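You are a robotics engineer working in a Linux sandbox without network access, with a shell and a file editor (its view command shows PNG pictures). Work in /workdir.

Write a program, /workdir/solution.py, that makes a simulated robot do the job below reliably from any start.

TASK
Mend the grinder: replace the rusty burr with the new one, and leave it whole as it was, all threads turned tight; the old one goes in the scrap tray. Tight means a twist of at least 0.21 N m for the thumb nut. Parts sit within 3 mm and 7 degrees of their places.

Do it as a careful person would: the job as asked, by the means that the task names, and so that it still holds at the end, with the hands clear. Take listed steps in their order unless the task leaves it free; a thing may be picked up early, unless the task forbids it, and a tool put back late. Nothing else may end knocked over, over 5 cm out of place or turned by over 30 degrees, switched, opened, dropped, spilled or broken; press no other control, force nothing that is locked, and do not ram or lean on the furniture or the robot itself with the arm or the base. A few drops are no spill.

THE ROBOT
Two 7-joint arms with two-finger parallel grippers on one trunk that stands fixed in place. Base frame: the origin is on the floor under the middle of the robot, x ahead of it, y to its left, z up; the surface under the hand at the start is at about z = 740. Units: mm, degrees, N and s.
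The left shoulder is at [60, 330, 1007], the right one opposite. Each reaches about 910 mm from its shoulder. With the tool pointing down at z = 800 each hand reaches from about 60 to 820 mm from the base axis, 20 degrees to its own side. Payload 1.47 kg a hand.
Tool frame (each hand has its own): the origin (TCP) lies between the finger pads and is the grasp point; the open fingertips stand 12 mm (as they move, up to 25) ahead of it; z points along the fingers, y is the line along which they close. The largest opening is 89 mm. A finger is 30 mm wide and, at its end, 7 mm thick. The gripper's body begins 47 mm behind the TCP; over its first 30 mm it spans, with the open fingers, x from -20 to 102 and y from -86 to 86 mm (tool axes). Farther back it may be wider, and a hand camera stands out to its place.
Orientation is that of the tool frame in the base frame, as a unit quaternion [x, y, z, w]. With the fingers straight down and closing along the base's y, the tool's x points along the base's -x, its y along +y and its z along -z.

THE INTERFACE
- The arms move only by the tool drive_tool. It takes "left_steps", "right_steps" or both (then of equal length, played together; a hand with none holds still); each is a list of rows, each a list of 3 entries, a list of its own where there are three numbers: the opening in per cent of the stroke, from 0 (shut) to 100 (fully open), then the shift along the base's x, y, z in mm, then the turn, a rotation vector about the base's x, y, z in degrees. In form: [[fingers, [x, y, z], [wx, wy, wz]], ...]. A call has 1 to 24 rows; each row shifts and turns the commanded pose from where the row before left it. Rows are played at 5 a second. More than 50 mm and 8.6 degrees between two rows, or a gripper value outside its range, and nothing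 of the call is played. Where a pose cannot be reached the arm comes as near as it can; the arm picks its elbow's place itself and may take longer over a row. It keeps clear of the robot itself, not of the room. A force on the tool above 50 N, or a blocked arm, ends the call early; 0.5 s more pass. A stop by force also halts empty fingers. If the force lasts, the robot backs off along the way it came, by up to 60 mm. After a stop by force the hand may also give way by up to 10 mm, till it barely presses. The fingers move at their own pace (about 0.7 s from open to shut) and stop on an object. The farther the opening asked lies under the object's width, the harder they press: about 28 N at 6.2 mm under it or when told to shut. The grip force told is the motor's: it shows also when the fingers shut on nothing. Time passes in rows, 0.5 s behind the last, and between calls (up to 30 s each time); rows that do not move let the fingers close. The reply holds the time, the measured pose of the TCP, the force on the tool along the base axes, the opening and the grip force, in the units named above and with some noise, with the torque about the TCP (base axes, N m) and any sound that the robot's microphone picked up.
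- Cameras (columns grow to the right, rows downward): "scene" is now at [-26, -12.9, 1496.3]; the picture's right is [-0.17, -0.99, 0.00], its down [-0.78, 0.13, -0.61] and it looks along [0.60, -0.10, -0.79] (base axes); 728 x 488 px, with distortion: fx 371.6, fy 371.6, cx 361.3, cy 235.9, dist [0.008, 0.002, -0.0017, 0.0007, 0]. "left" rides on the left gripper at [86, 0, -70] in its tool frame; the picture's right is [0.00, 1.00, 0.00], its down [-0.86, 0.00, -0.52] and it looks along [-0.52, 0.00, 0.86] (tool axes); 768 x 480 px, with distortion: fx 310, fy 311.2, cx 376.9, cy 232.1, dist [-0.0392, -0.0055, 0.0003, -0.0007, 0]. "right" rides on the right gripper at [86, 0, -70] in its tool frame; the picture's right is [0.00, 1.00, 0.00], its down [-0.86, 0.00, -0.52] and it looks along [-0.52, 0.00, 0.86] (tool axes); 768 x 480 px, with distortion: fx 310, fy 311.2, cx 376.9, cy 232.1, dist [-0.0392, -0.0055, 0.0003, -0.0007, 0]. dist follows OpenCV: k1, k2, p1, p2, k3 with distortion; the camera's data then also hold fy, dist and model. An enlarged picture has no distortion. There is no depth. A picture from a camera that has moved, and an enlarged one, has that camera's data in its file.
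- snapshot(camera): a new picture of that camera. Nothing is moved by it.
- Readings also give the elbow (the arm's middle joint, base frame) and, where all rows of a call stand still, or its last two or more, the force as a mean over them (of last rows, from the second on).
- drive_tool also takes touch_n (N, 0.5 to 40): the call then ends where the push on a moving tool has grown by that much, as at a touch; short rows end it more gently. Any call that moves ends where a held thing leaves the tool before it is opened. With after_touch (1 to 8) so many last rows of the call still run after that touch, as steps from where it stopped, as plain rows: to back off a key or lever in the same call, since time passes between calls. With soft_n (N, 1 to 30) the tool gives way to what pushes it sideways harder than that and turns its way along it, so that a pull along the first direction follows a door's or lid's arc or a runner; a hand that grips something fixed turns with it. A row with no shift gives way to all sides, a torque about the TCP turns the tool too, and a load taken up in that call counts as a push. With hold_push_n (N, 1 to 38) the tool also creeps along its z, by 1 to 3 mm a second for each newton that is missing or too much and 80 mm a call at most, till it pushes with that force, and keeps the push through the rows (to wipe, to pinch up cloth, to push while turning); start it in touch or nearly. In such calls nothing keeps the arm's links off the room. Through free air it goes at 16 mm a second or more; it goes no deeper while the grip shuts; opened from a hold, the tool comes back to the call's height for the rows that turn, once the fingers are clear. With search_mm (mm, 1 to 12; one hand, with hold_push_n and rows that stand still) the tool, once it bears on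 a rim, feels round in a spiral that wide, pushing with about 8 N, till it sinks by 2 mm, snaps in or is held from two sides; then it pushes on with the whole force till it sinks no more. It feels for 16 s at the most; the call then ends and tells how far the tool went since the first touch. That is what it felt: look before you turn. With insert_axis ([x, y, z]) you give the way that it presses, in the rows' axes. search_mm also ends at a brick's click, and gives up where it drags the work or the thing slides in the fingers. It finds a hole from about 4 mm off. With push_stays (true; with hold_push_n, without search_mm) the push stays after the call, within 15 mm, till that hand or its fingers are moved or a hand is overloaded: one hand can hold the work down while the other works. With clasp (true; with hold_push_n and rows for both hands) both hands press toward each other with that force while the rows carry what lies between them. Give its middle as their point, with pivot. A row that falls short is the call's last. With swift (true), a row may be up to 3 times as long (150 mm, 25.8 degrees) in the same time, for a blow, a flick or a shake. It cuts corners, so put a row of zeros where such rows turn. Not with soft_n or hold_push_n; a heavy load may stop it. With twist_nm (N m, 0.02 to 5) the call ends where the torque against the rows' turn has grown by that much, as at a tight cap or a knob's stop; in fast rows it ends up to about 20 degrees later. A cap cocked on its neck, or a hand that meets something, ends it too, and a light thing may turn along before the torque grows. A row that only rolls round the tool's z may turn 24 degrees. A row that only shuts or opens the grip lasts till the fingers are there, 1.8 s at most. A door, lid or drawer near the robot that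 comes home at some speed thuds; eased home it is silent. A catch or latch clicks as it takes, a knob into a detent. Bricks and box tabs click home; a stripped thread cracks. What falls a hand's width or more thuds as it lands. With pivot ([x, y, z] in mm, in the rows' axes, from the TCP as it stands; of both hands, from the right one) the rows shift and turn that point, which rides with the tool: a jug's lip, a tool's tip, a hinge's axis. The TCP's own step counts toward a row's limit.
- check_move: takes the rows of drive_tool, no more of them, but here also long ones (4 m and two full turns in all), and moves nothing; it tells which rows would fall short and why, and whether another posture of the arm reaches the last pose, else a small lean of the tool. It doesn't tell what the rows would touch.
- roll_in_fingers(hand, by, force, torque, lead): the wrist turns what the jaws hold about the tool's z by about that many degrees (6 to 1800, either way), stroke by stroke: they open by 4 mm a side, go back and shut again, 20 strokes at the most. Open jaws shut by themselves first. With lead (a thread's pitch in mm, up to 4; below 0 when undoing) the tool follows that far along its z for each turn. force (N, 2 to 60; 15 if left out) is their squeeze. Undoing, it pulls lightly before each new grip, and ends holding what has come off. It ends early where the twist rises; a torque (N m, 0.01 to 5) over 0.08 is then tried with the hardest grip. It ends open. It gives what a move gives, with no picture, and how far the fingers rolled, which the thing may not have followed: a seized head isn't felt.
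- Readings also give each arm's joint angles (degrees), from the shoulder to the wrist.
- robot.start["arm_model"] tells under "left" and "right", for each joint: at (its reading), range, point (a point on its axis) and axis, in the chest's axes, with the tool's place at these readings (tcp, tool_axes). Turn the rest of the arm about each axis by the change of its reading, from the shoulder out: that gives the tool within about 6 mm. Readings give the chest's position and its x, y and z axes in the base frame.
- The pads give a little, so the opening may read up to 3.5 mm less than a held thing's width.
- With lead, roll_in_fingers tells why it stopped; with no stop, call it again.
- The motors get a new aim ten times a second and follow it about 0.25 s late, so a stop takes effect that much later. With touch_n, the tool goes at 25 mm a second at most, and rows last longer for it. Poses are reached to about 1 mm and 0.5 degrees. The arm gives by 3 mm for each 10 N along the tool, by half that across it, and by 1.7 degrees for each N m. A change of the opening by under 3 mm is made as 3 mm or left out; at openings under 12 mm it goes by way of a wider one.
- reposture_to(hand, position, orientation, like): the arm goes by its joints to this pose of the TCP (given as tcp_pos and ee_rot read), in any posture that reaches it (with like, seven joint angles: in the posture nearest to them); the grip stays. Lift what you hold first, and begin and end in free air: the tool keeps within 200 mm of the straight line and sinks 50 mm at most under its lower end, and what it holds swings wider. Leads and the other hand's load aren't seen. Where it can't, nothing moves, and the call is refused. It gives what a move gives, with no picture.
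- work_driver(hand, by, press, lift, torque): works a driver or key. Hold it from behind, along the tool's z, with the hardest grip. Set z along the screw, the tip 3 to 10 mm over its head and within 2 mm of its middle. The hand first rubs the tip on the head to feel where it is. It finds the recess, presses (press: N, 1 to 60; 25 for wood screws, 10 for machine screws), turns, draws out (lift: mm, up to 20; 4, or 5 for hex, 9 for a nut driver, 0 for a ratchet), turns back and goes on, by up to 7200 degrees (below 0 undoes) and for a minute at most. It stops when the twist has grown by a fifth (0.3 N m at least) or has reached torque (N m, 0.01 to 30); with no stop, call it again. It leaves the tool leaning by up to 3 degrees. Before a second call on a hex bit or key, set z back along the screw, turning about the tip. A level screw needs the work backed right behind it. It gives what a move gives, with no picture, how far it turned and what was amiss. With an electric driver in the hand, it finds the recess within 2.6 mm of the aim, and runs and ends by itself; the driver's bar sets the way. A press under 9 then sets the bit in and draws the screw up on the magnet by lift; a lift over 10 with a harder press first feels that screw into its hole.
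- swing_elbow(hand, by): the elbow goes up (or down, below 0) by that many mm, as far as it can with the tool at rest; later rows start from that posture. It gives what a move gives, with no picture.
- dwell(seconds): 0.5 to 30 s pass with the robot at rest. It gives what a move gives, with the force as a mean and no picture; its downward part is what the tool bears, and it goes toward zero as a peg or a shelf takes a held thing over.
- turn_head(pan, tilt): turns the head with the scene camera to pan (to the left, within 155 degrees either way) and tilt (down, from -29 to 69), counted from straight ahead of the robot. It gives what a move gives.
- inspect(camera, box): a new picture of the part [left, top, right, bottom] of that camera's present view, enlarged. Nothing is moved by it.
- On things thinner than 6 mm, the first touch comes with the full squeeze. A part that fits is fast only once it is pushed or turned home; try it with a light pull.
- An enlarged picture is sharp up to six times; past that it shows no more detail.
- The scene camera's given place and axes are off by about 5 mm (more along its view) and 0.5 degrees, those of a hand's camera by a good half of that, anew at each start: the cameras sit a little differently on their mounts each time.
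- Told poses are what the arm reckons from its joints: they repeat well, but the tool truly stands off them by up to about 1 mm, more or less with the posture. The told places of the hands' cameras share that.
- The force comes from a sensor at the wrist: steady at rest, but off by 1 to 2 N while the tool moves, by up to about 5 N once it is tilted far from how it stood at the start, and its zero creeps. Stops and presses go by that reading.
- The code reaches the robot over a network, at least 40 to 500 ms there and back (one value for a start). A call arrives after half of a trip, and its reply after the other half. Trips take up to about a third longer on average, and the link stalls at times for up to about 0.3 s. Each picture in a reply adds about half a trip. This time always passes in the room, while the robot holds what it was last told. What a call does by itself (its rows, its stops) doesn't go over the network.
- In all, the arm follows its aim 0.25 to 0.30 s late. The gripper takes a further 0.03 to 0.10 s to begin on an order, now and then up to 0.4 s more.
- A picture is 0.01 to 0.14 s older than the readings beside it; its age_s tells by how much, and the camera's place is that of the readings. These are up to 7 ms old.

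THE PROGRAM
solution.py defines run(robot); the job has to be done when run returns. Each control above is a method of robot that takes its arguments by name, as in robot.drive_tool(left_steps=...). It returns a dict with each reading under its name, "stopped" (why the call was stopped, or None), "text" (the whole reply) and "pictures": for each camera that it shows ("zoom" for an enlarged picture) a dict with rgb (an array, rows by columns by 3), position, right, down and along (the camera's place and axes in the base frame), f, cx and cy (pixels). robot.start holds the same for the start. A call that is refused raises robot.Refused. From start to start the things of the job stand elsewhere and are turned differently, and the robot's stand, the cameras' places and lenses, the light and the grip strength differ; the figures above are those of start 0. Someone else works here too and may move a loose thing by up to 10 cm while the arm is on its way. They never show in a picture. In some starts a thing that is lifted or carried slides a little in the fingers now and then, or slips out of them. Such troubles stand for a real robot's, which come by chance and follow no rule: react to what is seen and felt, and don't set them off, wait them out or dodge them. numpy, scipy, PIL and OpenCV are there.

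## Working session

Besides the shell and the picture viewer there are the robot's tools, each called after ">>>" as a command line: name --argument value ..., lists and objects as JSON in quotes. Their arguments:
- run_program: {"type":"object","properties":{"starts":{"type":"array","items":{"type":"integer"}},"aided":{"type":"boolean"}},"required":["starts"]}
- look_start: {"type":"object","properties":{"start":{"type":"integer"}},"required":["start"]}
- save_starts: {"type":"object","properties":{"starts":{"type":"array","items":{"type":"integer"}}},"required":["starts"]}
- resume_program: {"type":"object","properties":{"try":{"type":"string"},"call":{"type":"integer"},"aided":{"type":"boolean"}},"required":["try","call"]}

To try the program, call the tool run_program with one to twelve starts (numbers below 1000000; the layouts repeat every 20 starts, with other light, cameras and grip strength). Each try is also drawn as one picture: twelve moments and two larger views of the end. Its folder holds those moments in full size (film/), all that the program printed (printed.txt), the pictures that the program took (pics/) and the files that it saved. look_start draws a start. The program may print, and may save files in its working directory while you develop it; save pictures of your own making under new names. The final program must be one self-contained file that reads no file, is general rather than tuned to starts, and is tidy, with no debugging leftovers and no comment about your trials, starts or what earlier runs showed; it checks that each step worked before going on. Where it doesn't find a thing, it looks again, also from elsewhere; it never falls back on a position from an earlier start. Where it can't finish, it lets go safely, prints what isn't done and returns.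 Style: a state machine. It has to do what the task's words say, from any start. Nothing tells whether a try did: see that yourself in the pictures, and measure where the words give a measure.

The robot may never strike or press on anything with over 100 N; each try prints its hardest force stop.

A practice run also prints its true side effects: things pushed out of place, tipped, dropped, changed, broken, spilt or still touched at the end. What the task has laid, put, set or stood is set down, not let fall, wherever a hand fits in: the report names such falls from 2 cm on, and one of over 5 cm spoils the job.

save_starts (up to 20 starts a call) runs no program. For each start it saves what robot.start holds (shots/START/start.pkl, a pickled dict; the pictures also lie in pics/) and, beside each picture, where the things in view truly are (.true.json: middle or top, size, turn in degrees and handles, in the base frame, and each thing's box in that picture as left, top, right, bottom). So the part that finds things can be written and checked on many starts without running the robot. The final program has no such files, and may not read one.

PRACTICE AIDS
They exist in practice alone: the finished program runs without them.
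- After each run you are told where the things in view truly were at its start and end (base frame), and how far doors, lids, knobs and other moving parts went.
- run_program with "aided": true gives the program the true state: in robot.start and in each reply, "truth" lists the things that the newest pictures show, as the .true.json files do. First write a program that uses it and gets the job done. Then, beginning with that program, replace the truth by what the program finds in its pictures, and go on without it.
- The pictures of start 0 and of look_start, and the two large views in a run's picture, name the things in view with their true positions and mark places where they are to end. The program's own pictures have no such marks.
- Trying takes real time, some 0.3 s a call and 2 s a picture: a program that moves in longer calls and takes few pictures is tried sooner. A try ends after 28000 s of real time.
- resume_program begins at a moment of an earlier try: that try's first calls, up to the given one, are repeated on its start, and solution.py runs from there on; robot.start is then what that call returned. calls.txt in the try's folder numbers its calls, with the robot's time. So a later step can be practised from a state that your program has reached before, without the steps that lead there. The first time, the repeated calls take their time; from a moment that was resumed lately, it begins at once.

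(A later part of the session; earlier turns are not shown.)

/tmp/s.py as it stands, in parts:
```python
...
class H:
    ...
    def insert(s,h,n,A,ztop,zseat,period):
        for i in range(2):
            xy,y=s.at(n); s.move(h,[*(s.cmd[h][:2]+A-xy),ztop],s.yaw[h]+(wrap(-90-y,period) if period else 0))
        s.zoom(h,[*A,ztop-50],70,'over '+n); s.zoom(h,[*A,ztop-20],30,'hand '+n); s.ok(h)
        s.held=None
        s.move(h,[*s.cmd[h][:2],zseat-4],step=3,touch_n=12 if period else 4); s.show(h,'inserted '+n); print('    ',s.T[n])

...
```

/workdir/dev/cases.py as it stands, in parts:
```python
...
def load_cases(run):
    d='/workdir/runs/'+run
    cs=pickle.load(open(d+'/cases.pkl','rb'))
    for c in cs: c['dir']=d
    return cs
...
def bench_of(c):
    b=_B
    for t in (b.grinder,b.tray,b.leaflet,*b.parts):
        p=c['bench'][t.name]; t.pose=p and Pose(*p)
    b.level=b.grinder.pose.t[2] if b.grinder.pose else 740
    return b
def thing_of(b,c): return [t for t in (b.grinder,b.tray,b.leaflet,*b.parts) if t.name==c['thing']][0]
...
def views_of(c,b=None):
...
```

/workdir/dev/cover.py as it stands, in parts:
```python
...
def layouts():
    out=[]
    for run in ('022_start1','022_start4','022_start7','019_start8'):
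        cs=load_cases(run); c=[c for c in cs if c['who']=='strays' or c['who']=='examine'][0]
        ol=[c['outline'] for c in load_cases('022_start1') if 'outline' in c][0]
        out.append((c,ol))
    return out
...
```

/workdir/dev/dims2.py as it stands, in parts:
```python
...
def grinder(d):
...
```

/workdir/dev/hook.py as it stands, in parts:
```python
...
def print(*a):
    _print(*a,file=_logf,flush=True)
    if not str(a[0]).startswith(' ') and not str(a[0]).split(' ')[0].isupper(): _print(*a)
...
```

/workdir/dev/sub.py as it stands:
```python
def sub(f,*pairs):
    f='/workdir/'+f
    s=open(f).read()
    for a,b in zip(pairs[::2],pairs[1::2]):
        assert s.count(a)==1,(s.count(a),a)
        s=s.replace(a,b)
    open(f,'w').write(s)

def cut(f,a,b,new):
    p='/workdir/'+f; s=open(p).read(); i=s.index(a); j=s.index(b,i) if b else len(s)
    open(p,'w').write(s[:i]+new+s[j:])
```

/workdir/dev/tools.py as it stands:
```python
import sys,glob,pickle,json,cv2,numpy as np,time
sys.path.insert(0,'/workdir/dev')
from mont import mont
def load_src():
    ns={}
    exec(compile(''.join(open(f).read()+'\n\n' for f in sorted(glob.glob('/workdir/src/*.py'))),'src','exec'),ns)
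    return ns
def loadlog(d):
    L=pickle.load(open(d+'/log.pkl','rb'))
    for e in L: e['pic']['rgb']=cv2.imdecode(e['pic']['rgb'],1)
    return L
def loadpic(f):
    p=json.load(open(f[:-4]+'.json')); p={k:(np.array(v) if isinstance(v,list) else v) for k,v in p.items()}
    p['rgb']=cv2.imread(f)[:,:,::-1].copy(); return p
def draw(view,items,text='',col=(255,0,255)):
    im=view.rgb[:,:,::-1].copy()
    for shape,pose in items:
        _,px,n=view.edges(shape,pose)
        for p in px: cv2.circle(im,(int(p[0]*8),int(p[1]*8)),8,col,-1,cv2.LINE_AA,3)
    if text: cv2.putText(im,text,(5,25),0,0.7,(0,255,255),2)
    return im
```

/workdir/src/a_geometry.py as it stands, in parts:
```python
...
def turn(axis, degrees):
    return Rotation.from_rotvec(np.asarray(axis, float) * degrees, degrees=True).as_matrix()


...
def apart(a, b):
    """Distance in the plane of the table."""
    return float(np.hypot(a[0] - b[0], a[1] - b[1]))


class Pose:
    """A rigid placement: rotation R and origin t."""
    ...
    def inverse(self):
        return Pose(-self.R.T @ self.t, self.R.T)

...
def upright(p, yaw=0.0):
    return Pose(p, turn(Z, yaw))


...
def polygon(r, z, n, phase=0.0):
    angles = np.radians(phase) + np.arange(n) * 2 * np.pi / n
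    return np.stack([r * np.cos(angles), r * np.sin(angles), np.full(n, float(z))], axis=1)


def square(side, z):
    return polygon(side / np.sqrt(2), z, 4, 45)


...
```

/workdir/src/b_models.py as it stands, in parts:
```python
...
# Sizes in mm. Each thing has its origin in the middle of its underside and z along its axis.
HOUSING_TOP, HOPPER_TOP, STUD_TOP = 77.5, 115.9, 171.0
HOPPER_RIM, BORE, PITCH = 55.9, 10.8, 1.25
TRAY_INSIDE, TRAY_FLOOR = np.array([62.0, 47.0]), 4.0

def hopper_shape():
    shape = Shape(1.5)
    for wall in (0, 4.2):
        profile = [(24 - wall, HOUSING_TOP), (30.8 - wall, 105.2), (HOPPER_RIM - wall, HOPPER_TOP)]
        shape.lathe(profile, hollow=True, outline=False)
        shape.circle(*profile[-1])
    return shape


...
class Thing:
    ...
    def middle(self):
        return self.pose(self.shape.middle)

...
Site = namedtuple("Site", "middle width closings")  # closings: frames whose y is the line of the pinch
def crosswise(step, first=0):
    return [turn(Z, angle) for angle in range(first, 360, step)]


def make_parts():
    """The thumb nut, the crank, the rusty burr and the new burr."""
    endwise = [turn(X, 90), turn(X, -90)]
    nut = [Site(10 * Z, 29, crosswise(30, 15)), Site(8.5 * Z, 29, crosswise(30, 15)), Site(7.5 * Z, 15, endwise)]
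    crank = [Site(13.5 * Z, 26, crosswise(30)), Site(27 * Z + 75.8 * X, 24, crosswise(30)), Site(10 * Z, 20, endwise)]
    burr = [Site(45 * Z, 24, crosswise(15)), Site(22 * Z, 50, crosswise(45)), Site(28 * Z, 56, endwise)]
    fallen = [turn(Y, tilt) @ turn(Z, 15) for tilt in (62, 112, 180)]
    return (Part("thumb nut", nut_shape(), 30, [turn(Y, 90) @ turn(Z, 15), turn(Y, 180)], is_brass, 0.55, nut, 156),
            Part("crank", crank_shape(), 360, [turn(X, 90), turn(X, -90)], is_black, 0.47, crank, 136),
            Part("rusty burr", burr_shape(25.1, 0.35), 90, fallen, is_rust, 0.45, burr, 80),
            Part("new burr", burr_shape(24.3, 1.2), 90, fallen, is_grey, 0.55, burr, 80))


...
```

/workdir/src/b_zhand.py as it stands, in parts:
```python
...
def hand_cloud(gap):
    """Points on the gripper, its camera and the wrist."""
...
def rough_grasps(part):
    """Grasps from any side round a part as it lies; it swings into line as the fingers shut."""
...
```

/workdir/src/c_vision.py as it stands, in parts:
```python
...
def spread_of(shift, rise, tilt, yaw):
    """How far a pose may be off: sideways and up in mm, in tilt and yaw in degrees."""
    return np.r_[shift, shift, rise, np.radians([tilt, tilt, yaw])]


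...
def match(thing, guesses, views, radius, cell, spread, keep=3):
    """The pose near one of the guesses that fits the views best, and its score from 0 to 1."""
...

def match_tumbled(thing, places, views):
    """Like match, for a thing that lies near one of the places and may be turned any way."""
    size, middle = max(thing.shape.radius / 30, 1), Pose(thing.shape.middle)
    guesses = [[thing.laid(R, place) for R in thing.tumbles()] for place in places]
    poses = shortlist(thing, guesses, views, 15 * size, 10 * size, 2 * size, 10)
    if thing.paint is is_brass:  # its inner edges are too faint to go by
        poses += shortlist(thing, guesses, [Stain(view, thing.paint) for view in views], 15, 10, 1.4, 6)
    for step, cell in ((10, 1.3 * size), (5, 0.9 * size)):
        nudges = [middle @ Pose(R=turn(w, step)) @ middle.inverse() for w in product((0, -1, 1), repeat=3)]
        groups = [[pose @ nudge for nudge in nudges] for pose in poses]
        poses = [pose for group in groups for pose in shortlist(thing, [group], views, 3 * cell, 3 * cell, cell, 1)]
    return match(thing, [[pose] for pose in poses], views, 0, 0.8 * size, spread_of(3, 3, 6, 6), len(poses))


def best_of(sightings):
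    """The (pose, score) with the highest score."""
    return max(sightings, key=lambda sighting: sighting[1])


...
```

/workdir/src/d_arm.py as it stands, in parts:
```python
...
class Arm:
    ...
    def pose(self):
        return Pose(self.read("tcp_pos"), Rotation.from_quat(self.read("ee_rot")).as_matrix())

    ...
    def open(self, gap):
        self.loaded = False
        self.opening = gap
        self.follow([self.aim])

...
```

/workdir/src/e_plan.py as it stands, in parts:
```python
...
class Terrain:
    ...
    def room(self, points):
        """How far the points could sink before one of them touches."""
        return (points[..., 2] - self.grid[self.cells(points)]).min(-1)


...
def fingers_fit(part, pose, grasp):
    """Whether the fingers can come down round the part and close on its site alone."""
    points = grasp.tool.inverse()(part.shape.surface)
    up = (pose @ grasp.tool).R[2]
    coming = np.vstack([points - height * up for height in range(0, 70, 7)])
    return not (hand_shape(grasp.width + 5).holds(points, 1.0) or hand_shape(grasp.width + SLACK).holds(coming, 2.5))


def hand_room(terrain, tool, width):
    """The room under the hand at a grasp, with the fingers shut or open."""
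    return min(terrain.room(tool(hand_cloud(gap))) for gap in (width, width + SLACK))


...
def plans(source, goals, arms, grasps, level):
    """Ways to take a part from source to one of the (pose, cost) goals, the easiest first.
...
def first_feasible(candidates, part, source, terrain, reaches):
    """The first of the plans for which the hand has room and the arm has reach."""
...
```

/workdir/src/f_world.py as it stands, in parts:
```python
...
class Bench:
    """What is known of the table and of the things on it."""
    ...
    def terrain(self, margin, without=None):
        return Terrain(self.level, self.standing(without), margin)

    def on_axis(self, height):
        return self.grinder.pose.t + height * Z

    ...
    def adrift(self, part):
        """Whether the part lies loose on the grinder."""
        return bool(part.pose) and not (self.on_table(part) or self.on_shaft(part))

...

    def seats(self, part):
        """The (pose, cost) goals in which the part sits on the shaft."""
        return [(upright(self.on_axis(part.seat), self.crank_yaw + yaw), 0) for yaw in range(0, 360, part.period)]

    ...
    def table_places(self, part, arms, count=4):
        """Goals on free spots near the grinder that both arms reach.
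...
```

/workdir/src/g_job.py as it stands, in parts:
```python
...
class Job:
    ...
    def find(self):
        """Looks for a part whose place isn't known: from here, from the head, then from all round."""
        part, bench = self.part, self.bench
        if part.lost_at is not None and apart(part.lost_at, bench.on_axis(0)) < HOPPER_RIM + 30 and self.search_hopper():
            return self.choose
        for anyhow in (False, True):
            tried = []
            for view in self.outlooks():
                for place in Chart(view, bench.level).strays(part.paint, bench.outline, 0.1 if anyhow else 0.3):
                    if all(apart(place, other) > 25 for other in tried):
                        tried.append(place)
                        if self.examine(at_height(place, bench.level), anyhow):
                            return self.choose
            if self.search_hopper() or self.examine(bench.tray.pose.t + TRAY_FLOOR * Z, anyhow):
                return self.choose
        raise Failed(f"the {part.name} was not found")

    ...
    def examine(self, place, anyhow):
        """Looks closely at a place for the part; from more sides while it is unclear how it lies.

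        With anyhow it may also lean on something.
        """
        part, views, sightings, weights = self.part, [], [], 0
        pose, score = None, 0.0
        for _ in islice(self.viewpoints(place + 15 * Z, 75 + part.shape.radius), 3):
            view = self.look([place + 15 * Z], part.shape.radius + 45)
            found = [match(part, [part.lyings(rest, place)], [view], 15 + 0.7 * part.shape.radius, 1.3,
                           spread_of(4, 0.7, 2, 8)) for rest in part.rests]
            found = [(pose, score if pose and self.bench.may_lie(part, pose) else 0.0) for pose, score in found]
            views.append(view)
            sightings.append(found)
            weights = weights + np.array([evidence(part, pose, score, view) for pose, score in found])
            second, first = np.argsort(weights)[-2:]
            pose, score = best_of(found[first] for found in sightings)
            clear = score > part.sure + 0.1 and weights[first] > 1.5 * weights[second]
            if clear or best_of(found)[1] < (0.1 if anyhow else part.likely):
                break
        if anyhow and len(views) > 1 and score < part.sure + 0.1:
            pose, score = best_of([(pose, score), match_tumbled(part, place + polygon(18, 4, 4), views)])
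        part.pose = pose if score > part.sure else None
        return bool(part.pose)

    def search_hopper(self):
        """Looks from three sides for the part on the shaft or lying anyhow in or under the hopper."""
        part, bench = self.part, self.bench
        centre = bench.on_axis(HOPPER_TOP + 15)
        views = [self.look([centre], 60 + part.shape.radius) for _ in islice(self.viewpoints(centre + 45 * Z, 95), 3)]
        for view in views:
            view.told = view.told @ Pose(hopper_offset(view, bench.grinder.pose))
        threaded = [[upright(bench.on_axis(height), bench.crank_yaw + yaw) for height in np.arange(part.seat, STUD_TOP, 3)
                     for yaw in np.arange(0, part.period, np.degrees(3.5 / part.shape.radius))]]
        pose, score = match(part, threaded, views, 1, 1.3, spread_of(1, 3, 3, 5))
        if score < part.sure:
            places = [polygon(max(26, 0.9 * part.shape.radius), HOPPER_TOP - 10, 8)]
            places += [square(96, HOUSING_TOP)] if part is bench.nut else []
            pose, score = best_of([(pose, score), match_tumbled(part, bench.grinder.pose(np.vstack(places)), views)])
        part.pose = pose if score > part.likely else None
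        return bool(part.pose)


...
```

View /tmp/a.png

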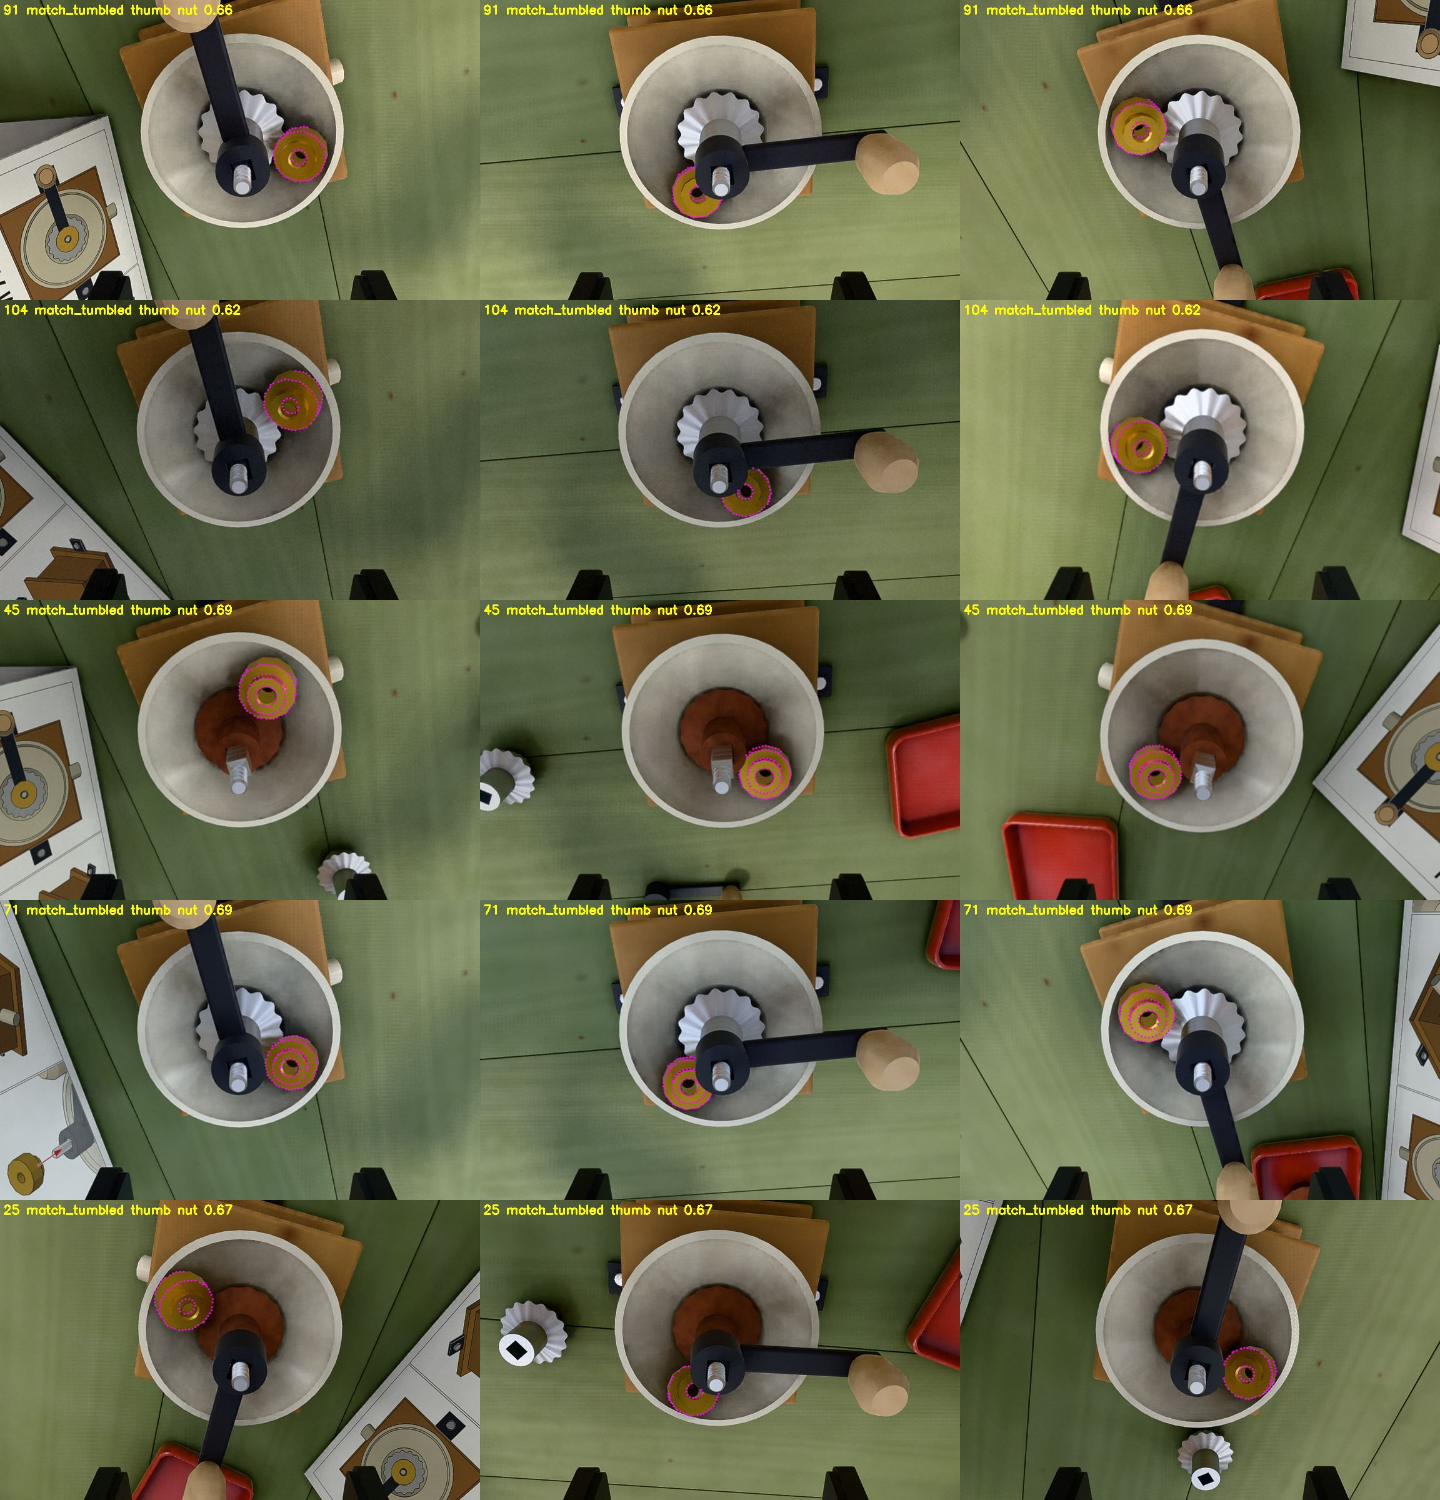

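```bash
cd /workdir && cat /tmp/t10.py; cat > /tmp/g1.py <<'EOF'
import sys; sys.path.insert(0,'/workdir/dev')
from cover import *
def state(run,k=-1):
    f=sorted(glob.glob('/workdir/runs/%s/state_*_take.pkl'%run),key=lambda f:int(f.split('_')[-2]))[k]
    st=pickle.load(open(f,'rb')); b=Bench(); P=lambda p:p and Pose(*p)
    for t in (b.grinder,b.tray,b.leaflet,*b.parts): t.pose=P(st['poses'][t.name])
    b.level,b.outline,b.crank_yaw=st['level'],st['outline'],st['crank_yaw']; return b
if __name__=='__main__':
  for run in ('030_start4','030_start7','030_start2','030_start3','030_start11'):
    b=state(run); part=b.nut; ter=b.terrain(2,without=part); t0=b.terrain(0,without=part)
    print(run,part.pose.tilt,'sunk',t0.room(part.pose(part.shape.surface)))
    res=[]
    for g in part.grasps:
        T=part.pose@g.tool
        if T.tilt<110: continue
        res.append((hand_room(ter,T,g.width),hand_room(t0,T,g.width),t0.room(T(hand_cloud(g.width+8))),g.width,round(g.cost,1),round(180-T.tilt),fingers_fit(part,part.pose,g) if hand_room(t0,T,g.width)>0 else None))
    res.sort(key=lambda r:-r[0])
    for r in res[:5]: print('  ',np.round(r[:3],1),r[3:])
EOF
python /tmp/g1.py
```

```text
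import sys; sys.path.insert(0,'/workdir/dev')
from cases import *
half=int(sys.argv[1])
for i,c in enumerate(pickle.load(open('/workdir/dev/tumbles.pkl','rb'))):
    if i%2!=half: continue
    b=bench_of(c); part=thing_of(b,c); part.pose=None; vs=views_of(c,b); t=time.time(); true=Pose(*c['true'])
    places=b.on_axis(106)+polygon(28,0,8) if c['k']!=54 else np.array([488,72,745.])+polygon(15,0,3)
    p,s=match_tumbled(part,places,vs)
    print(c['name'],part.name,'%.2f'%s,(p(part.shape.middle)-true(part.shape.middle)).round(),round(angle_between(p.axis,true.axis)),'%.0fs'%(time.time()-t),flush=True)
030_start4 168.66076542566367 sunk -4.588974804354848
   [0.6 1.  0.4] (29, np.float64(7.9), 11, True)
   [0.6 1.  0.4] (29, np.float64(7.9), 11, True)
   [-0.1 -0.1  1.4] (29, np.float64(7.9), 26, None)
   [-0.1 -0.1  1.4] (29, np.float64(7.9), 26, None)
   [-0.4  0.   0.5] (29, np.float64(5.2), 11, True)
030_start7 165.37084013587602 sunk -4.068703254545994
   [0.8 0.9 2. ] (29, np.float64(7.9), 30, True)
   [0.8 0.9 2. ] (29, np.float64(7.9), 30, True)
   [0.6 1.1 1.6] (29, np.float64(7.9), 15, True)
   [0.6 1.1 1.6] (29, np.float64(7.9), 15, True)
   [0.5 1.4 2.1] (29, np.float64(7.9), 29, True)
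030_start2 16.389966174167284 sunk -8.751545318676108
   [-0.8 -0.4 -0.3] (29, np.float64(5.6), 16, None)
   [-0.8 -0.4 -0.3] (29, np.float64(5.6), 16, None)
   [-1.  -0.2 -0.4] (29, np.float64(2.9), 16, None)
   [-1.  -0.2 -0.4] (29, np.float64(2.9), 16, None)
   [-1.1 -0.6 -0.1] (29, np.float64(3.6), 16, None)
030_start3 26.04432162099251 sunk -8.78957493577741
   [-1.1 -0.3  0. ] (29, np.float64(5.6), 26, None)
   [-1.1 -0.3  0. ] (29, np.float64(5.6), 26, None)
   [-1.6 -1.3 -1.1] (29, np.float64(5.6), 26, None)
   [-1.6 -1.3 -1.1] (29, np.float64(5.6), 26, None)
   [-2.1 -1.4 -0.9] (29, np.float64(3.6), 26, None)
030_start11 27.914190433667372 sunk -8.992661057067608
   [-0.9  0.1 -0.5] (29, np.float64(5.6), 28, True)
   [-0.9  0.1 -0.5] (29, np.float64(5.6), 28, True)
   [-1.2 -1.2 -0.4] (29, np.float64(3.2), 13, None)
   [-1.2 -1.2 -0.4] (29, np.float64(3.2), 13, None)
   [-1.4 -0.7 -1.2] (29, np.float64(3.9), 13, None)
```

```bash
cd /workdir && cat > /tmp/env.py <<'EOF'
import sys; sys.path.insert(0,'/workdir/dev')
from cases import *
env={}
for d in sorted(glob.glob('/workdir/runs/0[23]*_start*/cases.pkl')):
    run=d.split('/')[-2]
    if run<'026': continue
    for c in load_cases(run):
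        if c['who'] not in('confirm','match_tumbled','tumbled') or not c['pose'] or c['score']<0.6: continue
        b=bench_of(c); part=thing_of(b,c); p=Pose(*c['pose']); part.pose=p
        if not b.adrift(part): continue
        t=c['truth'].get({'new burr':'burr','crank':'grinder crank'}.get(part.name,part.name))
        if abs(t['tilt']-p.tilt)>4 or np.linalg.norm(part.middle-t['centre'])>3.5: continue
        pts=p(part.shape.surface)-b.grinder.pose.t; r=np.hypot(pts[:,0],pts[:,1])
        print(run,c['k'],part.name,round(p.tilt),round(apart(part.middle,b.grinder.pose.t)),[ (round(pts[(r>=a)&(r<a+2),2].min(),1) if ((r>=a)&(r<a+2)).any() else None) for a in range(26,56,4)])
print([round(np.interp(a+1,(26.6,51.7),(105.2,115.9)),1) for a in range(26,56,4)])
EOF
python /tmp/env.py | sed 's/np.float64//g'
```

```text
026_start0 46 rusty burr 29 28 [(106.3), (104.2), (105.9), (107.3), (109.6), (111.9), (114.4), None]
026_start0 47 rusty burr 29 28 [(106.0), (103.9), (105.2), (107.1), (109.4), (111.7), (114.1), None]
026_start0 48 rusty burr 29 28 [(105.9), (103.8), (105.5), (107.4), (109.7), (111.6), (114.4), None]
026_start2 62 new burr 24 28 [(103.9), (104.7), (105.7), (107.0), (109.3), (110.9), (114.1), None]
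026_start2 63 new burr 24 28 [(103.9), (104.6), (105.6), (106.9), (108.4), (110.8), (113.7), None]
026_start2 64 new burr 24 28 [(103.6), (104.3), (105.3), (106.6), (108.1), (110.5), (113.4), None]
026_start3 52 rusty burr 1 30 [(108.9), (109.0), (109.0), (109.1), (109.1), (116.0), (122.8), (131.3)]
026_start3 53 rusty burr 1 30 [(108.8), (108.8), (108.8), (108.9), (109.0), (115.8), (122.6), (131.1)]
026_start3 54 rusty burr 1 30 [(108.6), (108.6), (108.6), (108.7), (108.7), (115.6), (122.4), (129.2)]
026_start3 67 rusty burr 22 26 [(102.6), (103.7), (105.5), (107.1), (108.6), (110.5), (125.3), None]
026_start3 68 rusty burr 23 26 [(102.3), (103.5), (105.1), (106.8), (108.3), (110.3), (125.1), None]
026_start6 39 rusty burr 68 38 [(110.8), (110.2), (109.6), (109.2), (108.2), (124.2), (126.3), (127.6)]
026_start6 40 rusty burr 68 38 [(110.4), (110.0), (109.4), (108.9), (107.8), (123.9), (126.0), (127.4)]
026_start6 41 rusty burr 68 38 [(109.9), (109.4), (109.0), (108.6), (108.0), (124.3), (125.7), (127.2)]
026_start7 54 new burr 90 35 [(105.4), (103.1), (107.8), (115.6), (115.6), (115.7), (115.7), (115.7)]
026_start7 55 new burr 90 35 [(105.2), (103.0), (107.6), (115.3), (115.4), (115.4), (115.4), (115.4)]
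026_start9 41 new burr 15 29 [(105.4), (106.0), (106.8), (107.8), (109.3), (110.7), (119.0), (135.1)]
026_start9 42 new burr 15 30 [(105.0), (105.8), (106.6), (107.6), (109.0), (110.5), (117.1), (134.9)]
026_start9 43 new burr 15 30 [(104.8), (105.6), (106.4), (107.4), (108.9), (110.3), (116.9), (134.8)]
028_start18 39 thumb nut 125 28 [(103.9), (102.0), (104.9), (107.8), None, None, None, None]
028_start18 40 thumb nut 125 27 [(103.6), (103.0), (106.0), (114.7), None, None, None, None]
030_start0 41 new burr 23 27 [(102.6), (103.8), (105.4), (106.9), (108.7), (110.7), (134.7), None]
030_start0 42 new burr 23 26 [(102.4), (103.8), (105.1), (106.6), (108.6), (110.7), (135.1), None]
030_start0 43 new burr 23 27 [(102.4), (103.9), (105.1), (106.6), (108.1), (110.2), (135.2), None]
030_start0 44 new burr 23 26 [(102.2), (103.6), (104.9), (106.4), (108.4), (110.5), (134.9), None]
030_start1 45 rusty burr 81 31 [(105.0), (104.7), (105.4), (107.1), (109.6), (112.9), (119.0), (124.0)]
030_start1 46 rusty burr 81 31 [(104.7), (104.5), (105.2), (106.9), (109.5), (112.8), (119.0), (123.7)]
030_start1 47 rusty burr 81 31 [(104.3), (104.1), (104.9), (106.6), (109.2), (112.6), (118.7), (123.5)]
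030_start10 37 rusty burr 133 28 [(99.6), (107.9), (114.2), (114.3), (112.3), (111.1), (112.2), (131.7)]
030_start10 38 rusty burr 133 28 [(99.6), (104.1), (113.6), (114.1), (112.0), (111.1), (112.2), (131.8)]
030_start10 39 rusty burr 133 29 [(99.1), (103.6), (112.8), (113.7), (111.7), (110.7), (111.8), (128.6)]
030_start2 67 thumb nut 24 32 [(101.8), (103.0), (104.5), (106.4), (108.5), (115.7), None, None]
030_start2 74 thumb nut 24 33 [(101.9), (103.1), (104.6), (106.4), (108.6), (115.7), None, None]
030_start2 75 thumb nut 24 32 [(101.9), (103.0), (104.6), (106.4), (108.6), (115.7), None, None]
030_start3 65 thumb nut 67 30 [(101.2), (104.0), (105.0), (111.5), None, None, None, None]
030_start3 72 thumb nut 66 31 [(101.3), (104.1), (104.2), (110.1), None, None, None, None]
030_start4 37 thumb nut 23 32 [(102.2), (103.5), (105.1), (106.8), (108.8), (115.5), None, None]
030_start4 38 thumb nut 24 30 [(102.7), (104.4), (105.8), (108.0), (115.0), None, None, None]
030_start4 39 thumb nut 24 30 [(102.7), (104.1), (105.9), (108.2), (115.2), None, None, None]
030_start4 45 thumb nut 169 31 [(105.4), (106.0), (106.6), (107.4), (108.4), (109.9), None, None]
030_start5 25 thumb nut 11 30 [(104.5), (105.3), (106.0), (106.9), (112.6), None, None, None]
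030_start5 34 thumb nut 11 30 [(104.6), (105.4), (106.2), (107.0), (112.7), None, None, None]
030_start5 35 thumb nut 11 30 [(104.6), (105.4), (106.2), (107.0), (112.8), None, None, None]
030_start6 37 rusty burr 23 27 [(102.5), (103.6), (105.0), (106.8), (108.4), (110.4), (116.1), None]
030_start6 38 rusty burr 23 28 [(102.5), (103.6), (104.9), (106.8), (108.4), (110.4), (114.0), None]
030_start6 39 rusty burr 23 27 [(102.5), (103.6), (105.0), (106.8), (108.3), (110.4), (116.0), None]
030_start7 71 thumb nut 165 33 [(104.8), (105.7), (106.7), (107.7), (108.9), (110.3), None, None]
030_start8 41 new burr 34 34 [(103.3), (103.9), (106.7), (108.7), (111.5), (113.4), (113.7), (141.8)]
030_start8 42 new burr 34 33 [(103.1), (105.0), (106.9), (109.7), (111.6), (114.5), (113.9), (143.5)]
030_start8 43 new burr 34 34 [(103.6), (105.1), (107.0), (109.9), (111.8), (114.6), (114.0), (142.1)]
030_start9 82 rusty burr 93 34 [(104.1), (104.0), (104.9), (106.7), (111.0), (114.7), (116.1), (115.9)]
030_start9 83 rusty burr 92 33 [(103.9), (104.2), (105.4), (107.6), (110.6), (114.3), (116.1), (116.0)]
030_start9 84 rusty burr 92 33 [(103.8), (104.0), (105.3), (107.4), (110.4), (114.1), (116.0), (115.9)]
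030_start9 85 rusty burr 92 34 [(103.7), (104.0), (105.2), (107.3), (110.3), (113.9), (116.0), (115.8)]
030_start9 91 rusty burr 22 26 [(102.6), (104.0), (105.3), (106.8), (108.6), (110.7), (129.0), None]
030_start9 92 rusty burr 22 26 [(102.3), (103.6), (105.1), (106.6), (108.1), (110.3), (125.0), None]
030_start9 93 rusty burr 22 26 [(102.5), (103.6), (105.2), (106.6), (108.5), (110.6), (127.0), None]
[(105.4), (107.1), (108.8), (110.5), (112.2), (113.9), (115.6), (115.9)]
```

```bash
cd /workdir && python - <<'EOF'
import sys; sys.path.insert(0,'dev')
from sub import *
sub('src/b_models.py','''    for wall in (0, 4.2):
        profile = [(24 - wall, HOUSING_TOP), (30.8 - wall, 105.2), (HOPPER_RIM - wall, HOPPER_TOP)]
''','''    for wall in (0, 4.2):
        profile = [(r - wall, z) for r, z in ((24, HOUSING_TOP), (30.8, 102), (55, 112.3), (HOPPER_RIM, HOPPER_TOP))]
''')
sub('src/c_vision.py','''    for step, cell in ((10, 1.3 * size), (5, 0.9 * size)):
''','''    poses += [pose @ middle @ Pose(R=turn(X, 180)) @ middle.inverse() for pose in poses[:4] + poses[10:12]]
    for step, cell in ((10, 1.3 * size), (5, 0.9 * size)):
''')
EOF
cat > /tmp/t11.py <<'EOF'
import sys; sys.path.insert(0,'/workdir/dev')
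from cases import *
half=int(sys.argv[1]); i=0
for d in sorted(glob.glob('/workdir/runs/0[23]*_start*/cases.pkl')):
    run=d.split('/')[-2]
    if run<'028': continue
    for c in load_cases(run):
        if c['who']!='match_tumbled': continue
        t=c['truth'].get({'new burr':'burr','crank':'grinder crank'}.get(c['thing'],c['thing']))
        if t['centre'][2]<800: continue
        i+=1
        if i%2!=half: continue
        b=bench_of(c); part=thing_of(b,c); part.pose=None; vs=views_of(c,b); t0=time.time()
        places = [polygon(max(26, 0.9 * part.shape.radius), HOPPER_TOP - 10, 8)]
        places += [square(96, HOUSING_TOP)] if part is b.nut else []
        p,s=match_tumbled(part,b.grinder.pose(np.vstack(places)),vs)
        print(run,c['k'],part.name,'was %.2f tilt %.0f'%(c['score'],Pose(*c['pose']).tilt),'| now %.2f'%s,(p(part.shape.middle)-t['centre']).round(),round(p.tilt),'true',t['tilt'],'sunk %.1f'%b.terrain(0).room(p(part.shape.sparse)),'%.0fs'%(time.time()-t0),flush=True)
EOF
python /tmp/t11.py 0 > /tmp/o0.txt & python /tmp/t11.py 1 > /tmp/o1.txt; wait; sort /tmp/o0.txt /tmp/o1.txt
```

```text
028_start18 26 thumb nut was 0.56 tilt 125 | now 0.56 [ 1. -1.  1.] 125 true 125 sunk -34.8 75s
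028_start18 38 thumb nut was 0.55 tilt 125 | now 0.55 [ 0. -1.  1.] 125 true 125 sunk -12.6 72s
030_start0 41 new burr was 0.68 tilt 23 | now 0.67 [-2.  0.  1.] 23 true 23 sunk -16.4 21s
030_start1 45 rusty burr was 0.67 tilt 81 | now 0.67 [ 0. -2.  2.] 81 true 81 sunk 0.4 19s
030_start10 37 rusty burr was 0.68 tilt 133 | now 0.68 [-2.  0. -0.] 133 true 133 sunk -46.6 24s
030_start11 25 thumb nut was 0.67 tilt 28 | now 0.71 [-3.  1. -4.] 28 true 152 sunk -5.7 72s
030_start2 67 thumb nut was 0.80 tilt 24 | now 0.80 [ 1. -2. -0.] 24 true 24 sunk -1.1 75s
030_start2 91 thumb nut was 0.66 tilt 16 | now 0.70 [-2.  0. -5.] 18 true 162 sunk -5.3 75s
030_start3 104 thumb nut was 0.62 tilt 26 | now 0.66 [-2. -1. -4.] 27 true 154 sunk -5.8 77s
030_start3 65 thumb nut was 0.67 tilt 67 | now 0.67 [-1.  2.  1.] 67 true 67 sunk -1.3 74s
030_start4 25 thumb nut was 0.49 tilt 91 | now 0.49 [-1. -0.  1.] 91 true 93 sunk -46.8 72s
030_start4 37 thumb nut was 0.79 tilt 23 | now 0.79 [-0.  0.  0.] 23 true 25 sunk -1.5 72s
030_start4 45 thumb nut was 0.69 tilt 169 | now 0.70 [-1.  1.  0.] 169 true 169 sunk -1.0 68s
030_start5 25 thumb nut was 0.77 tilt 11 | now 0.77 [-1.  0.  0.] 11 true 12 sunk -38.6 66s
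030_start6 37 rusty burr was 0.73 tilt 23 | now 0.73 [-1. -1.  1.] 23 true 23 sunk -35.1 22s
030_start7 71 thumb nut was 0.69 tilt 165 | now 0.72 [-2.  2. -4.] 15 true 165 sunk -5.0 68s
030_start8 41 new burr was 0.73 tilt 34 | now 0.73 [ 2. -1.  1.] 34 true 34 sunk -2.1 21s
030_start9 82 rusty burr was 0.71 tilt 93 | now 0.71 [-2. -0.  0.] 93 true 92 sunk -0.0 23s
030_start9 91 rusty burr was 0.71 tilt 22 | now 0.71 [-1. -1. -0.] 22 true 22 sunk -53.3 24s
```

```bash
cd /workdir && python - <<'EOF'
import sys; sys.path.insert(0,'dev')
from sub import *
sub('src/b_models.py','''        profile = [(r - wall, z) for r, z in ((24, HOUSING_TOP), (30.8, 102), (55, 112.3), (HOPPER_RIM, HOPPER_TOP))]
''','''        profile = FUNNEL + [wall, 0]
''','''HOUSING_TOP, HOPPER_TOP, STUD_TOP = 77.5, 115.9, 171.0
HOPPER_RIM, BORE, PITCH = 55.9, 10.8, 1.25
''','''HOUSING_TOP, HOPPER_TOP, STUD_TOP, BORE, PITCH = 77.5, 115.9, 171.0, 10.8, 1.25
FUNNEL = np.array([(19.8, HOUSING_TOP), (26.6, 102), (50.8, 112.3), (51.7, HOPPER_TOP)])  # radius, height
''')
sub('src/c_vision.py','''def match_tumbled(thing, places, views):
    """Like match, for a thing that lies near one of the places and may be turned any way."""
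''','''def match_tumbled(thing, places, views, possible):
    """Like match, for a thing that lies near one of the places and may be turned any possible way."""
''','''    return match(thing, [[pose] for pose in poses], views, 0, 0.8 * size, spread_of(3, 3, 6, 6), len(poses))
''','''    found = [match(thing, [[pose]], views, 0, 0.8 * size, spread_of(3, 3, 6, 6)) for pose in poses]
    return best_of([(pose, score) for pose, score in found if pose and possible(thing, pose)])
''','''    return max(sightings, key=lambda sighting: sighting[1])
''','''    return max(sightings, key=lambda sighting: sighting[1], default=(None, 0.0))
''')
sub('src/f_world.py','''    def seats(self, part):''','''    def clears_funnel(self, part, pose):
        """Whether a pose keeps the part out of the hopper's wall."""
        x, y, z = (pose(part.shape.surface) - self.grinder.pose.t).T
        depth = np.interp(np.hypot(x, y), *FUNNEL[1:].T, left=0, right=0) - z
        return not np.any((depth > 3) & (depth < 10))

    def seats(self, part):''')
sub('src/g_job.py','''            pose, score = best_of([(pose, score), match_tumbled(part, place + polygon(18, 4, 4), views)])
''','''            tumbled = match_tumbled(part, place + polygon(18, 4, 4), views, self.bench.may_lie)
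            pose, score = best_of([(pose, score), tumbled])
''','''            pose, score = best_of([(pose, score), match_tumbled(part, bench.grinder.pose(np.vstack(places)), views)])
''','''            tumbled = match_tumbled(part, bench.grinder.pose(np.vstack(places)), views, bench.clears_funnel)
            pose, score = best_of([(pose, score), tumbled])
''','''        if part.lost_at is not None and apart(part.lost_at, bench.on_axis(0)) < HOPPER_RIM + 30 and self.search_hopper():
''','''        if part.lost_at is not None and apart(part.lost_at, bench.on_axis(0)) < 85 and self.search_hopper():
''')
EOF
grep -n HOPPER_RIM src/*.py dev/*.py
sed -i 's/np.vstack(places)),vs)/np.vstack(places)),vs,b.clears_funnel)/' /tmp/t11.py
export OMP_NUM_THREADS=1 OPENBLAS_NUM_THREADS=1; timeout 570 python /tmp/t11.py 0 > /tmp/o0.txt & timeout 570 python /tmp/t11.py 1 > /tmp/o1.txt; wait; sort /tmp/o0.txt /tmp/o1.txt
```

```text
028_start18 26 thumb nut was 0.56 tilt 125 | now 0.56 [ 1. -1.  1.] 125 true 125 sunk -34.8 52s
028_start18 38 thumb nut was 0.55 tilt 125 | now 0.55 [ 0. -1.  1.] 125 true 125 sunk -12.6 48s
030_start0 41 new burr was 0.68 tilt 23 | now 0.67 [-2.  0.  1.] 23 true 23 sunk -16.4 18s
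030_start1 45 rusty burr was 0.67 tilt 81 | now 0.67 [ 0. -2.  2.] 81 true 81 sunk 0.4 19s
030_start10 37 rusty burr was 0.68 tilt 133 | now 0.68 [-2.  0. -0.] 133 true 133 sunk -46.6 18s
030_start11 25 thumb nut was 0.67 tilt 28 | now 0.62 [-1. -0. -0.] 152 true 152 sunk -1.7 55s
030_start2 67 thumb nut was 0.80 tilt 24 | now 0.80 [ 1. -2. -0.] 24 true 24 sunk -1.1 59s
030_start2 91 thumb nut was 0.66 tilt 16 | now 0.68 [-0. -1. -0.] 162 true 162 sunk -4.4 57s
030_start3 104 thumb nut was 0.62 tilt 26 | now 0.60 [ 0. -0.  0.] 154 true 154 sunk -2.5 51s
030_start3 65 thumb nut was 0.67 tilt 67 | now 0.67 [-1.  2.  1.] 67 true 67 sunk -1.3 68s
030_start4 25 thumb nut was 0.49 tilt 91 | now 0.49 [-1. -0.  1.] 91 true 93 sunk -46.8 62s
030_start4 37 thumb nut was 0.79 tilt 23 | now 0.79 [-0.  0.  0.] 23 true 25 sunk -1.5 56s
030_start4 45 thumb nut was 0.69 tilt 169 | now 0.70 [-1.  1.  0.] 169 true 169 sunk -1.0 50s
030_start5 25 thumb nut was 0.77 tilt 11 | now 0.77 [-1.  0.  0.] 11 true 12 sunk -38.6 54s
030_start6 37 rusty burr was 0.73 tilt 23 | now 0.73 [-1. -1.  1.] 23 true 23 sunk -35.1 15s
030_start7 71 thumb nut was 0.69 tilt 165 | now 0.71 [-1.  1.  0.] 164 true 165 sunk -2.7 47s
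030_start8 41 new burr was 0.73 tilt 34 | now 0.73 [ 2. -1.  1.] 34 true 34 sunk -2.1 16s
030_start9 82 rusty burr was 0.71 tilt 93 | now 0.71 [-2. -0.  0.] 93 true 92 sunk -0.0 16s
030_start9 91 rusty burr was 0.71 tilt 22 | now 0.71 [-1. -1. -0.] 22 true 22 sunk -53.3 16s
```

```bash
cd /workdir && cat > /tmp/g2.py <<'EOF'
import sys; sys.path.insert(0,'/workdir/dev')
from cover import *
P=[]
for d in sorted(glob.glob('/workdir/runs/0[23]*_start*/cases.pkl')):
    run=d.split('/')[-2]
    if run<'028': continue
    for c in load_cases(run):
        if c['who']!='match_tumbled' or c['thing']!='thumb nut': continue
        t=c['truth']['thumb nut']; p=Pose(*c['pose']); g=Pose(c['bench']['grinder'][0])
        if abs(p.tilt-t['tilt'])>90: p=p@Pose(10*Z)@Pose(R=turn(X,180))@Pose(-10*Z)
        P.append((run,g.inverse()@p))
pickle.dump([(r,p.t,p.R) for r,p in P],open('/tmp/nutposes.pkl','wb'))
L=layouts(); rng=np.random.default_rng(0)
for i,(run,p) in enumerate(P):
    if i%2!=int(sys.argv[1]): continue
    out=[]
    for k in range(8):
        c,ol=L[k%4]; b=bench_of(c); b.outline=ol; b.crank_yaw=-90
        for q in b.parts: q.pose=None
        b.rusty.pose=upright(b.on_axis(80),-90); part=b.nut
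        part.pose=upright(b.grinder.pose.t,45*k+rng.uniform(0,45))@p
        goals=b.table_places(part,arms); ter=b.terrain(2,without=part)
        pl=first_feasible(plans(part.pose,goals,arms,part.grasps,b.level),part,part.pose,ter,reaches); tag=''
        if not pl: pl=first_feasible(plans(part.pose,goals,arms,list(rough_grasps(part)),b.level),part,part.pose,ter,reaches); tag='rough'
        out.append('NONE' if not pl else '%s%d(w%d c%.1f l%d)'%(tag,pl.goal.tilt+.5,pl.grasp.width,pl.grasp.cost,180-(part.pose@pl.grasp.tool).tilt))
    print(run,round(p.tilt),*out,flush=True)
EOF
export OMP_NUM_THREADS=1 OPENBLAS_NUM_THREADS=1; timeout 570 python /tmp/g2.py 0 > /tmp/o0.txt & timeout 570 python /tmp/g2.py 1 > /tmp/o1.txt; wait; sort /tmp/o0.txt /tmp/o1.txt
```

```text
028_start18 125 90(w29 c2.5 l20) 90(w29 c2.5 l20) 90(w29 c1.8 l6) 90(w29 c1.8 l6) 90(w29 c3.5 l20) 90(w29 c2.5 l20) 90(w29 c3.9 l20) 90(w29 c2.5 l20)
028_start18 125 90(w29 c3.9 l5) 90(w29 c3.9 l5) 90(w29 c3.9 l5) 90(w29 c3.9 l5) 90(w29 c4.5 l20) 90(w29 c4.5 l20) 90(w29 c4.5 l20) 90(w29 c3.9 l5)
030_start11 152 180(w29 c5.9 l27) 180(w29 c5.9 l27) 180(w29 c5.9 l27) 180(w29 c5.9 l27) 180(w29 c5.9 l27) 180(w29 c5.9 l27) 180(w29 c5.9 l27) 180(w29 c5.9 l27)
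030_start2 164 180(w29 c5.9 l31) 180(w29 c5.9 l31) 180(w29 c5.9 l31) 180(w29 c5.9 l31) 180(w29 c5.9 l31) 180(w29 c5.9 l31) 180(w29 c5.9 l31) 180(w29 c5.9 l31)
030_start2 24 0(w29 c3.6 l24) 0(w29 c3.6 l24) 0(w29 c3.6 l24) 0(w29 c3.6 l24) 0(w29 c3.6 l24) 0(w29 c3.6 l24) 0(w29 c3.6 l24) 0(w29 c3.6 l24)
030_start3 154 180(w29 c7.9 l26) 180(w29 c7.9 l26) 180(w29 c7.9 l26) 180(w29 c7.9 l26) 180(w29 c7.9 l26) 180(w29 c7.9 l26) 180(w29 c7.9 l26) 180(w29 c5.9 l26)
030_start3 67 90(w29 c4.5 l22) 90(w29 c2.5 l22) 90(w29 c2.5 l22) 90(w29 c3.9 l22) 90(w29 c2.5 l22) 90(w29 c2.5 l22) 90(w29 c2.5 l22) 90(w29 c2.5 l22)
030_start4 169 180(w29 c7.9 l26) 180(w29 c5.9 l26) 180(w29 c7.9 l24) 180(w29 c5.9 l26) 180(w29 c5.9 l26) 180(w29 c5.9 l26) 180(w29 c5.9 l26) 180(w29 c7.9 l24)
030_start4 23 0(w29 c3.6 l23) 0(w29 c3.6 l23) 0(w29 c3.6 l23) 0(w29 c3.6 l23) 0(w29 c3.6 l23) 0(w29 c3.6 l23) 0(w29 c3.6 l23) 0(w29 c3.6 l23)
030_start4 91 90(w29 c3.1 l16) 90(w29 c3.1 l16) 90(w29 c3.1 l16) 90(w29 c3.1 l16) 90(w29 c3.1 l16) 90(w29 c3.1 l16) 90(w29 c3.1 l16) 90(w29 c3.1 l16)
030_start5 11 0(w29 c3.6 l11) 0(w29 c2.9 l11) 0(w29 c3.6 l11) 0(w29 c3.6 l11) 0(w29 c3.6 l11) 0(w29 c3.6 l11) 0(w29 c3.6 l11) 0(w29 c2.9 l11)
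030_start7 165 NONE 180(w29 c7.9 l29) 180(w29 c7.9 l29) NONE 180(w29 c7.9 l29) 180(w29 c7.9 l29) 180(w29 c7.9 l29) NONE
```

```bash
cd /workdir && python - <<'EOF'
import sys; sys.path.insert(0,'dev')
from sub import *
sub('src/b_models.py','''    nut = [Site(10 * Z, 29, crosswise(30, 15)), Site(8.5 * Z, 29, crosswise(30, 15)), Site(7.5 * Z, 15, endwise)]
''','''    nut = [Site(z * Z, width, crosswise(30, 15)) for z, width in ((10, 29), (8.5, 29), (3.2, 19))]
    nut += [Site(7.5 * Z, 15, endwise)]
''')
EOF
export OMP_NUM_THREADS=1 OPENBLAS_NUM_THREADS=1; timeout 570 python /tmp/g2.py 0 > /tmp/o0.txt & timeout 570 python /tmp/g2.py 1 > /tmp/o1.txt; wait; sort /tmp/o0.txt /tmp/o1.txt; for s in 2 3 4 7 11; do ls runs/030_start$s | grep state | sort -t_ -k2 -n | tail -3 | tr '\n' ' '; echo; done
```

```text
028_start18 125 90(w29 c2.5 l20) 90(w29 c2.5 l20) 90(w29 c1.8 l6) 90(w29 c1.8 l6) 90(w29 c3.5 l20) 90(w29 c2.5 l20) 90(w29 c3.9 l20) 90(w29 c2.5 l20)
028_start18 125 90(w29 c3.9 l5) 90(w29 c3.9 l5) 90(w29 c3.9 l5) 90(w29 c3.9 l5) 90(w29 c4.5 l20) 90(w29 c4.5 l20) 90(w29 c4.5 l20) 90(w29 c3.9 l5)
030_start11 152 180(w29 c5.9 l27) 180(w29 c5.9 l27) 180(w29 c5.9 l27) 180(w29 c5.9 l27) 180(w29 c5.9 l27) 180(w29 c5.9 l27) 180(w29 c5.9 l27) 180(w29 c5.9 l27)
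030_start2 164 180(w19 c7.9 l16) 180(w29 c5.9 l31) 180(w29 c5.9 l31) 180(w29 c5.9 l31) 180(w29 c5.9 l31) 180(w29 c5.9 l31) 180(w29 c5.9 l31) 180(w29 c5.9 l31)
030_start2 24 0(w29 c3.6 l24) 0(w29 c3.6 l24) 0(w29 c3.6 l24) 0(w29 c3.6 l24) 0(w29 c3.6 l24) 0(w29 c3.6 l24) 0(w29 c3.6 l24) 0(w29 c3.6 l24)
030_start3 154 180(w29 c7.9 l26) 180(w29 c7.9 l26) 180(w29 c7.9 l26) 180(w29 c7.9 l26) 180(w29 c7.9 l26) 180(w29 c7.9 l26) 180(w29 c7.9 l26) 180(w29 c5.9 l26)
030_start3 67 90(w29 c4.5 l22) 90(w29 c2.5 l22) 90(w29 c2.5 l22) 90(w29 c3.9 l22) 90(w29 c2.5 l22) 90(w29 c2.5 l22) 90(w29 c2.5 l22) 90(w29 c2.5 l22)
030_start4 169 180(w19 c7.9 l11) 180(w29 c5.9 l26) 180(w19 c7.9 l11) 180(w29 c5.9 l26) 180(w29 c5.9 l26) 180(w29 c5.9 l26) 180(w19 c7.9 l11) 180(w19 c7.9 l11)
030_start4 23 0(w29 c3.6 l23) 0(w29 c3.6 l23) 0(w29 c3.6 l23) 0(w29 c3.6 l23) 0(w29 c3.6 l23) 0(w29 c3.6 l23) 0(w29 c3.6 l23) 0(w29 c3.6 l23)
030_start4 91 90(w29 c3.1 l16) 90(w29 c3.1 l16) 90(w29 c3.1 l16) 90(w29 c3.1 l16) 90(w29 c3.1 l16) 90(w29 c3.1 l16) 90(w29 c3.1 l16) 90(w29 c3.1 l16)
030_start5 11 0(w29 c3.6 l11) 0(w29 c2.9 l11) 0(w29 c3.6 l11) 0(w29 c3.6 l11) 0(w29 c3.6 l11) 0(w29 c3.6 l11) 0(w29 c3.6 l11) 0(w29 c2.9 l11)
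030_start7 165 180(w19 c7.9 l14) 180(w19 c7.9 l14) 180(w19 c7.9 l14) 180(w19 c7.9 l14) 180(w19 c7.9 l14) 180(w19 c7.9 l14) 180(w19 c7.9 l14) 180(w19 c7.9 l14)
state_310_find.pkl state_319_take.pkl state_337_take.pkl 
state_406_find.pkl state_419_take.pkl state_439_take.pkl 
state_138_take.pkl state_157_find.pkl state_170_take.pkl 
state_242_find.pkl state_251_take.pkl state_269_take.pkl 
state_100_find.pkl state_109_take.pkl state_128_take.pkl 
```

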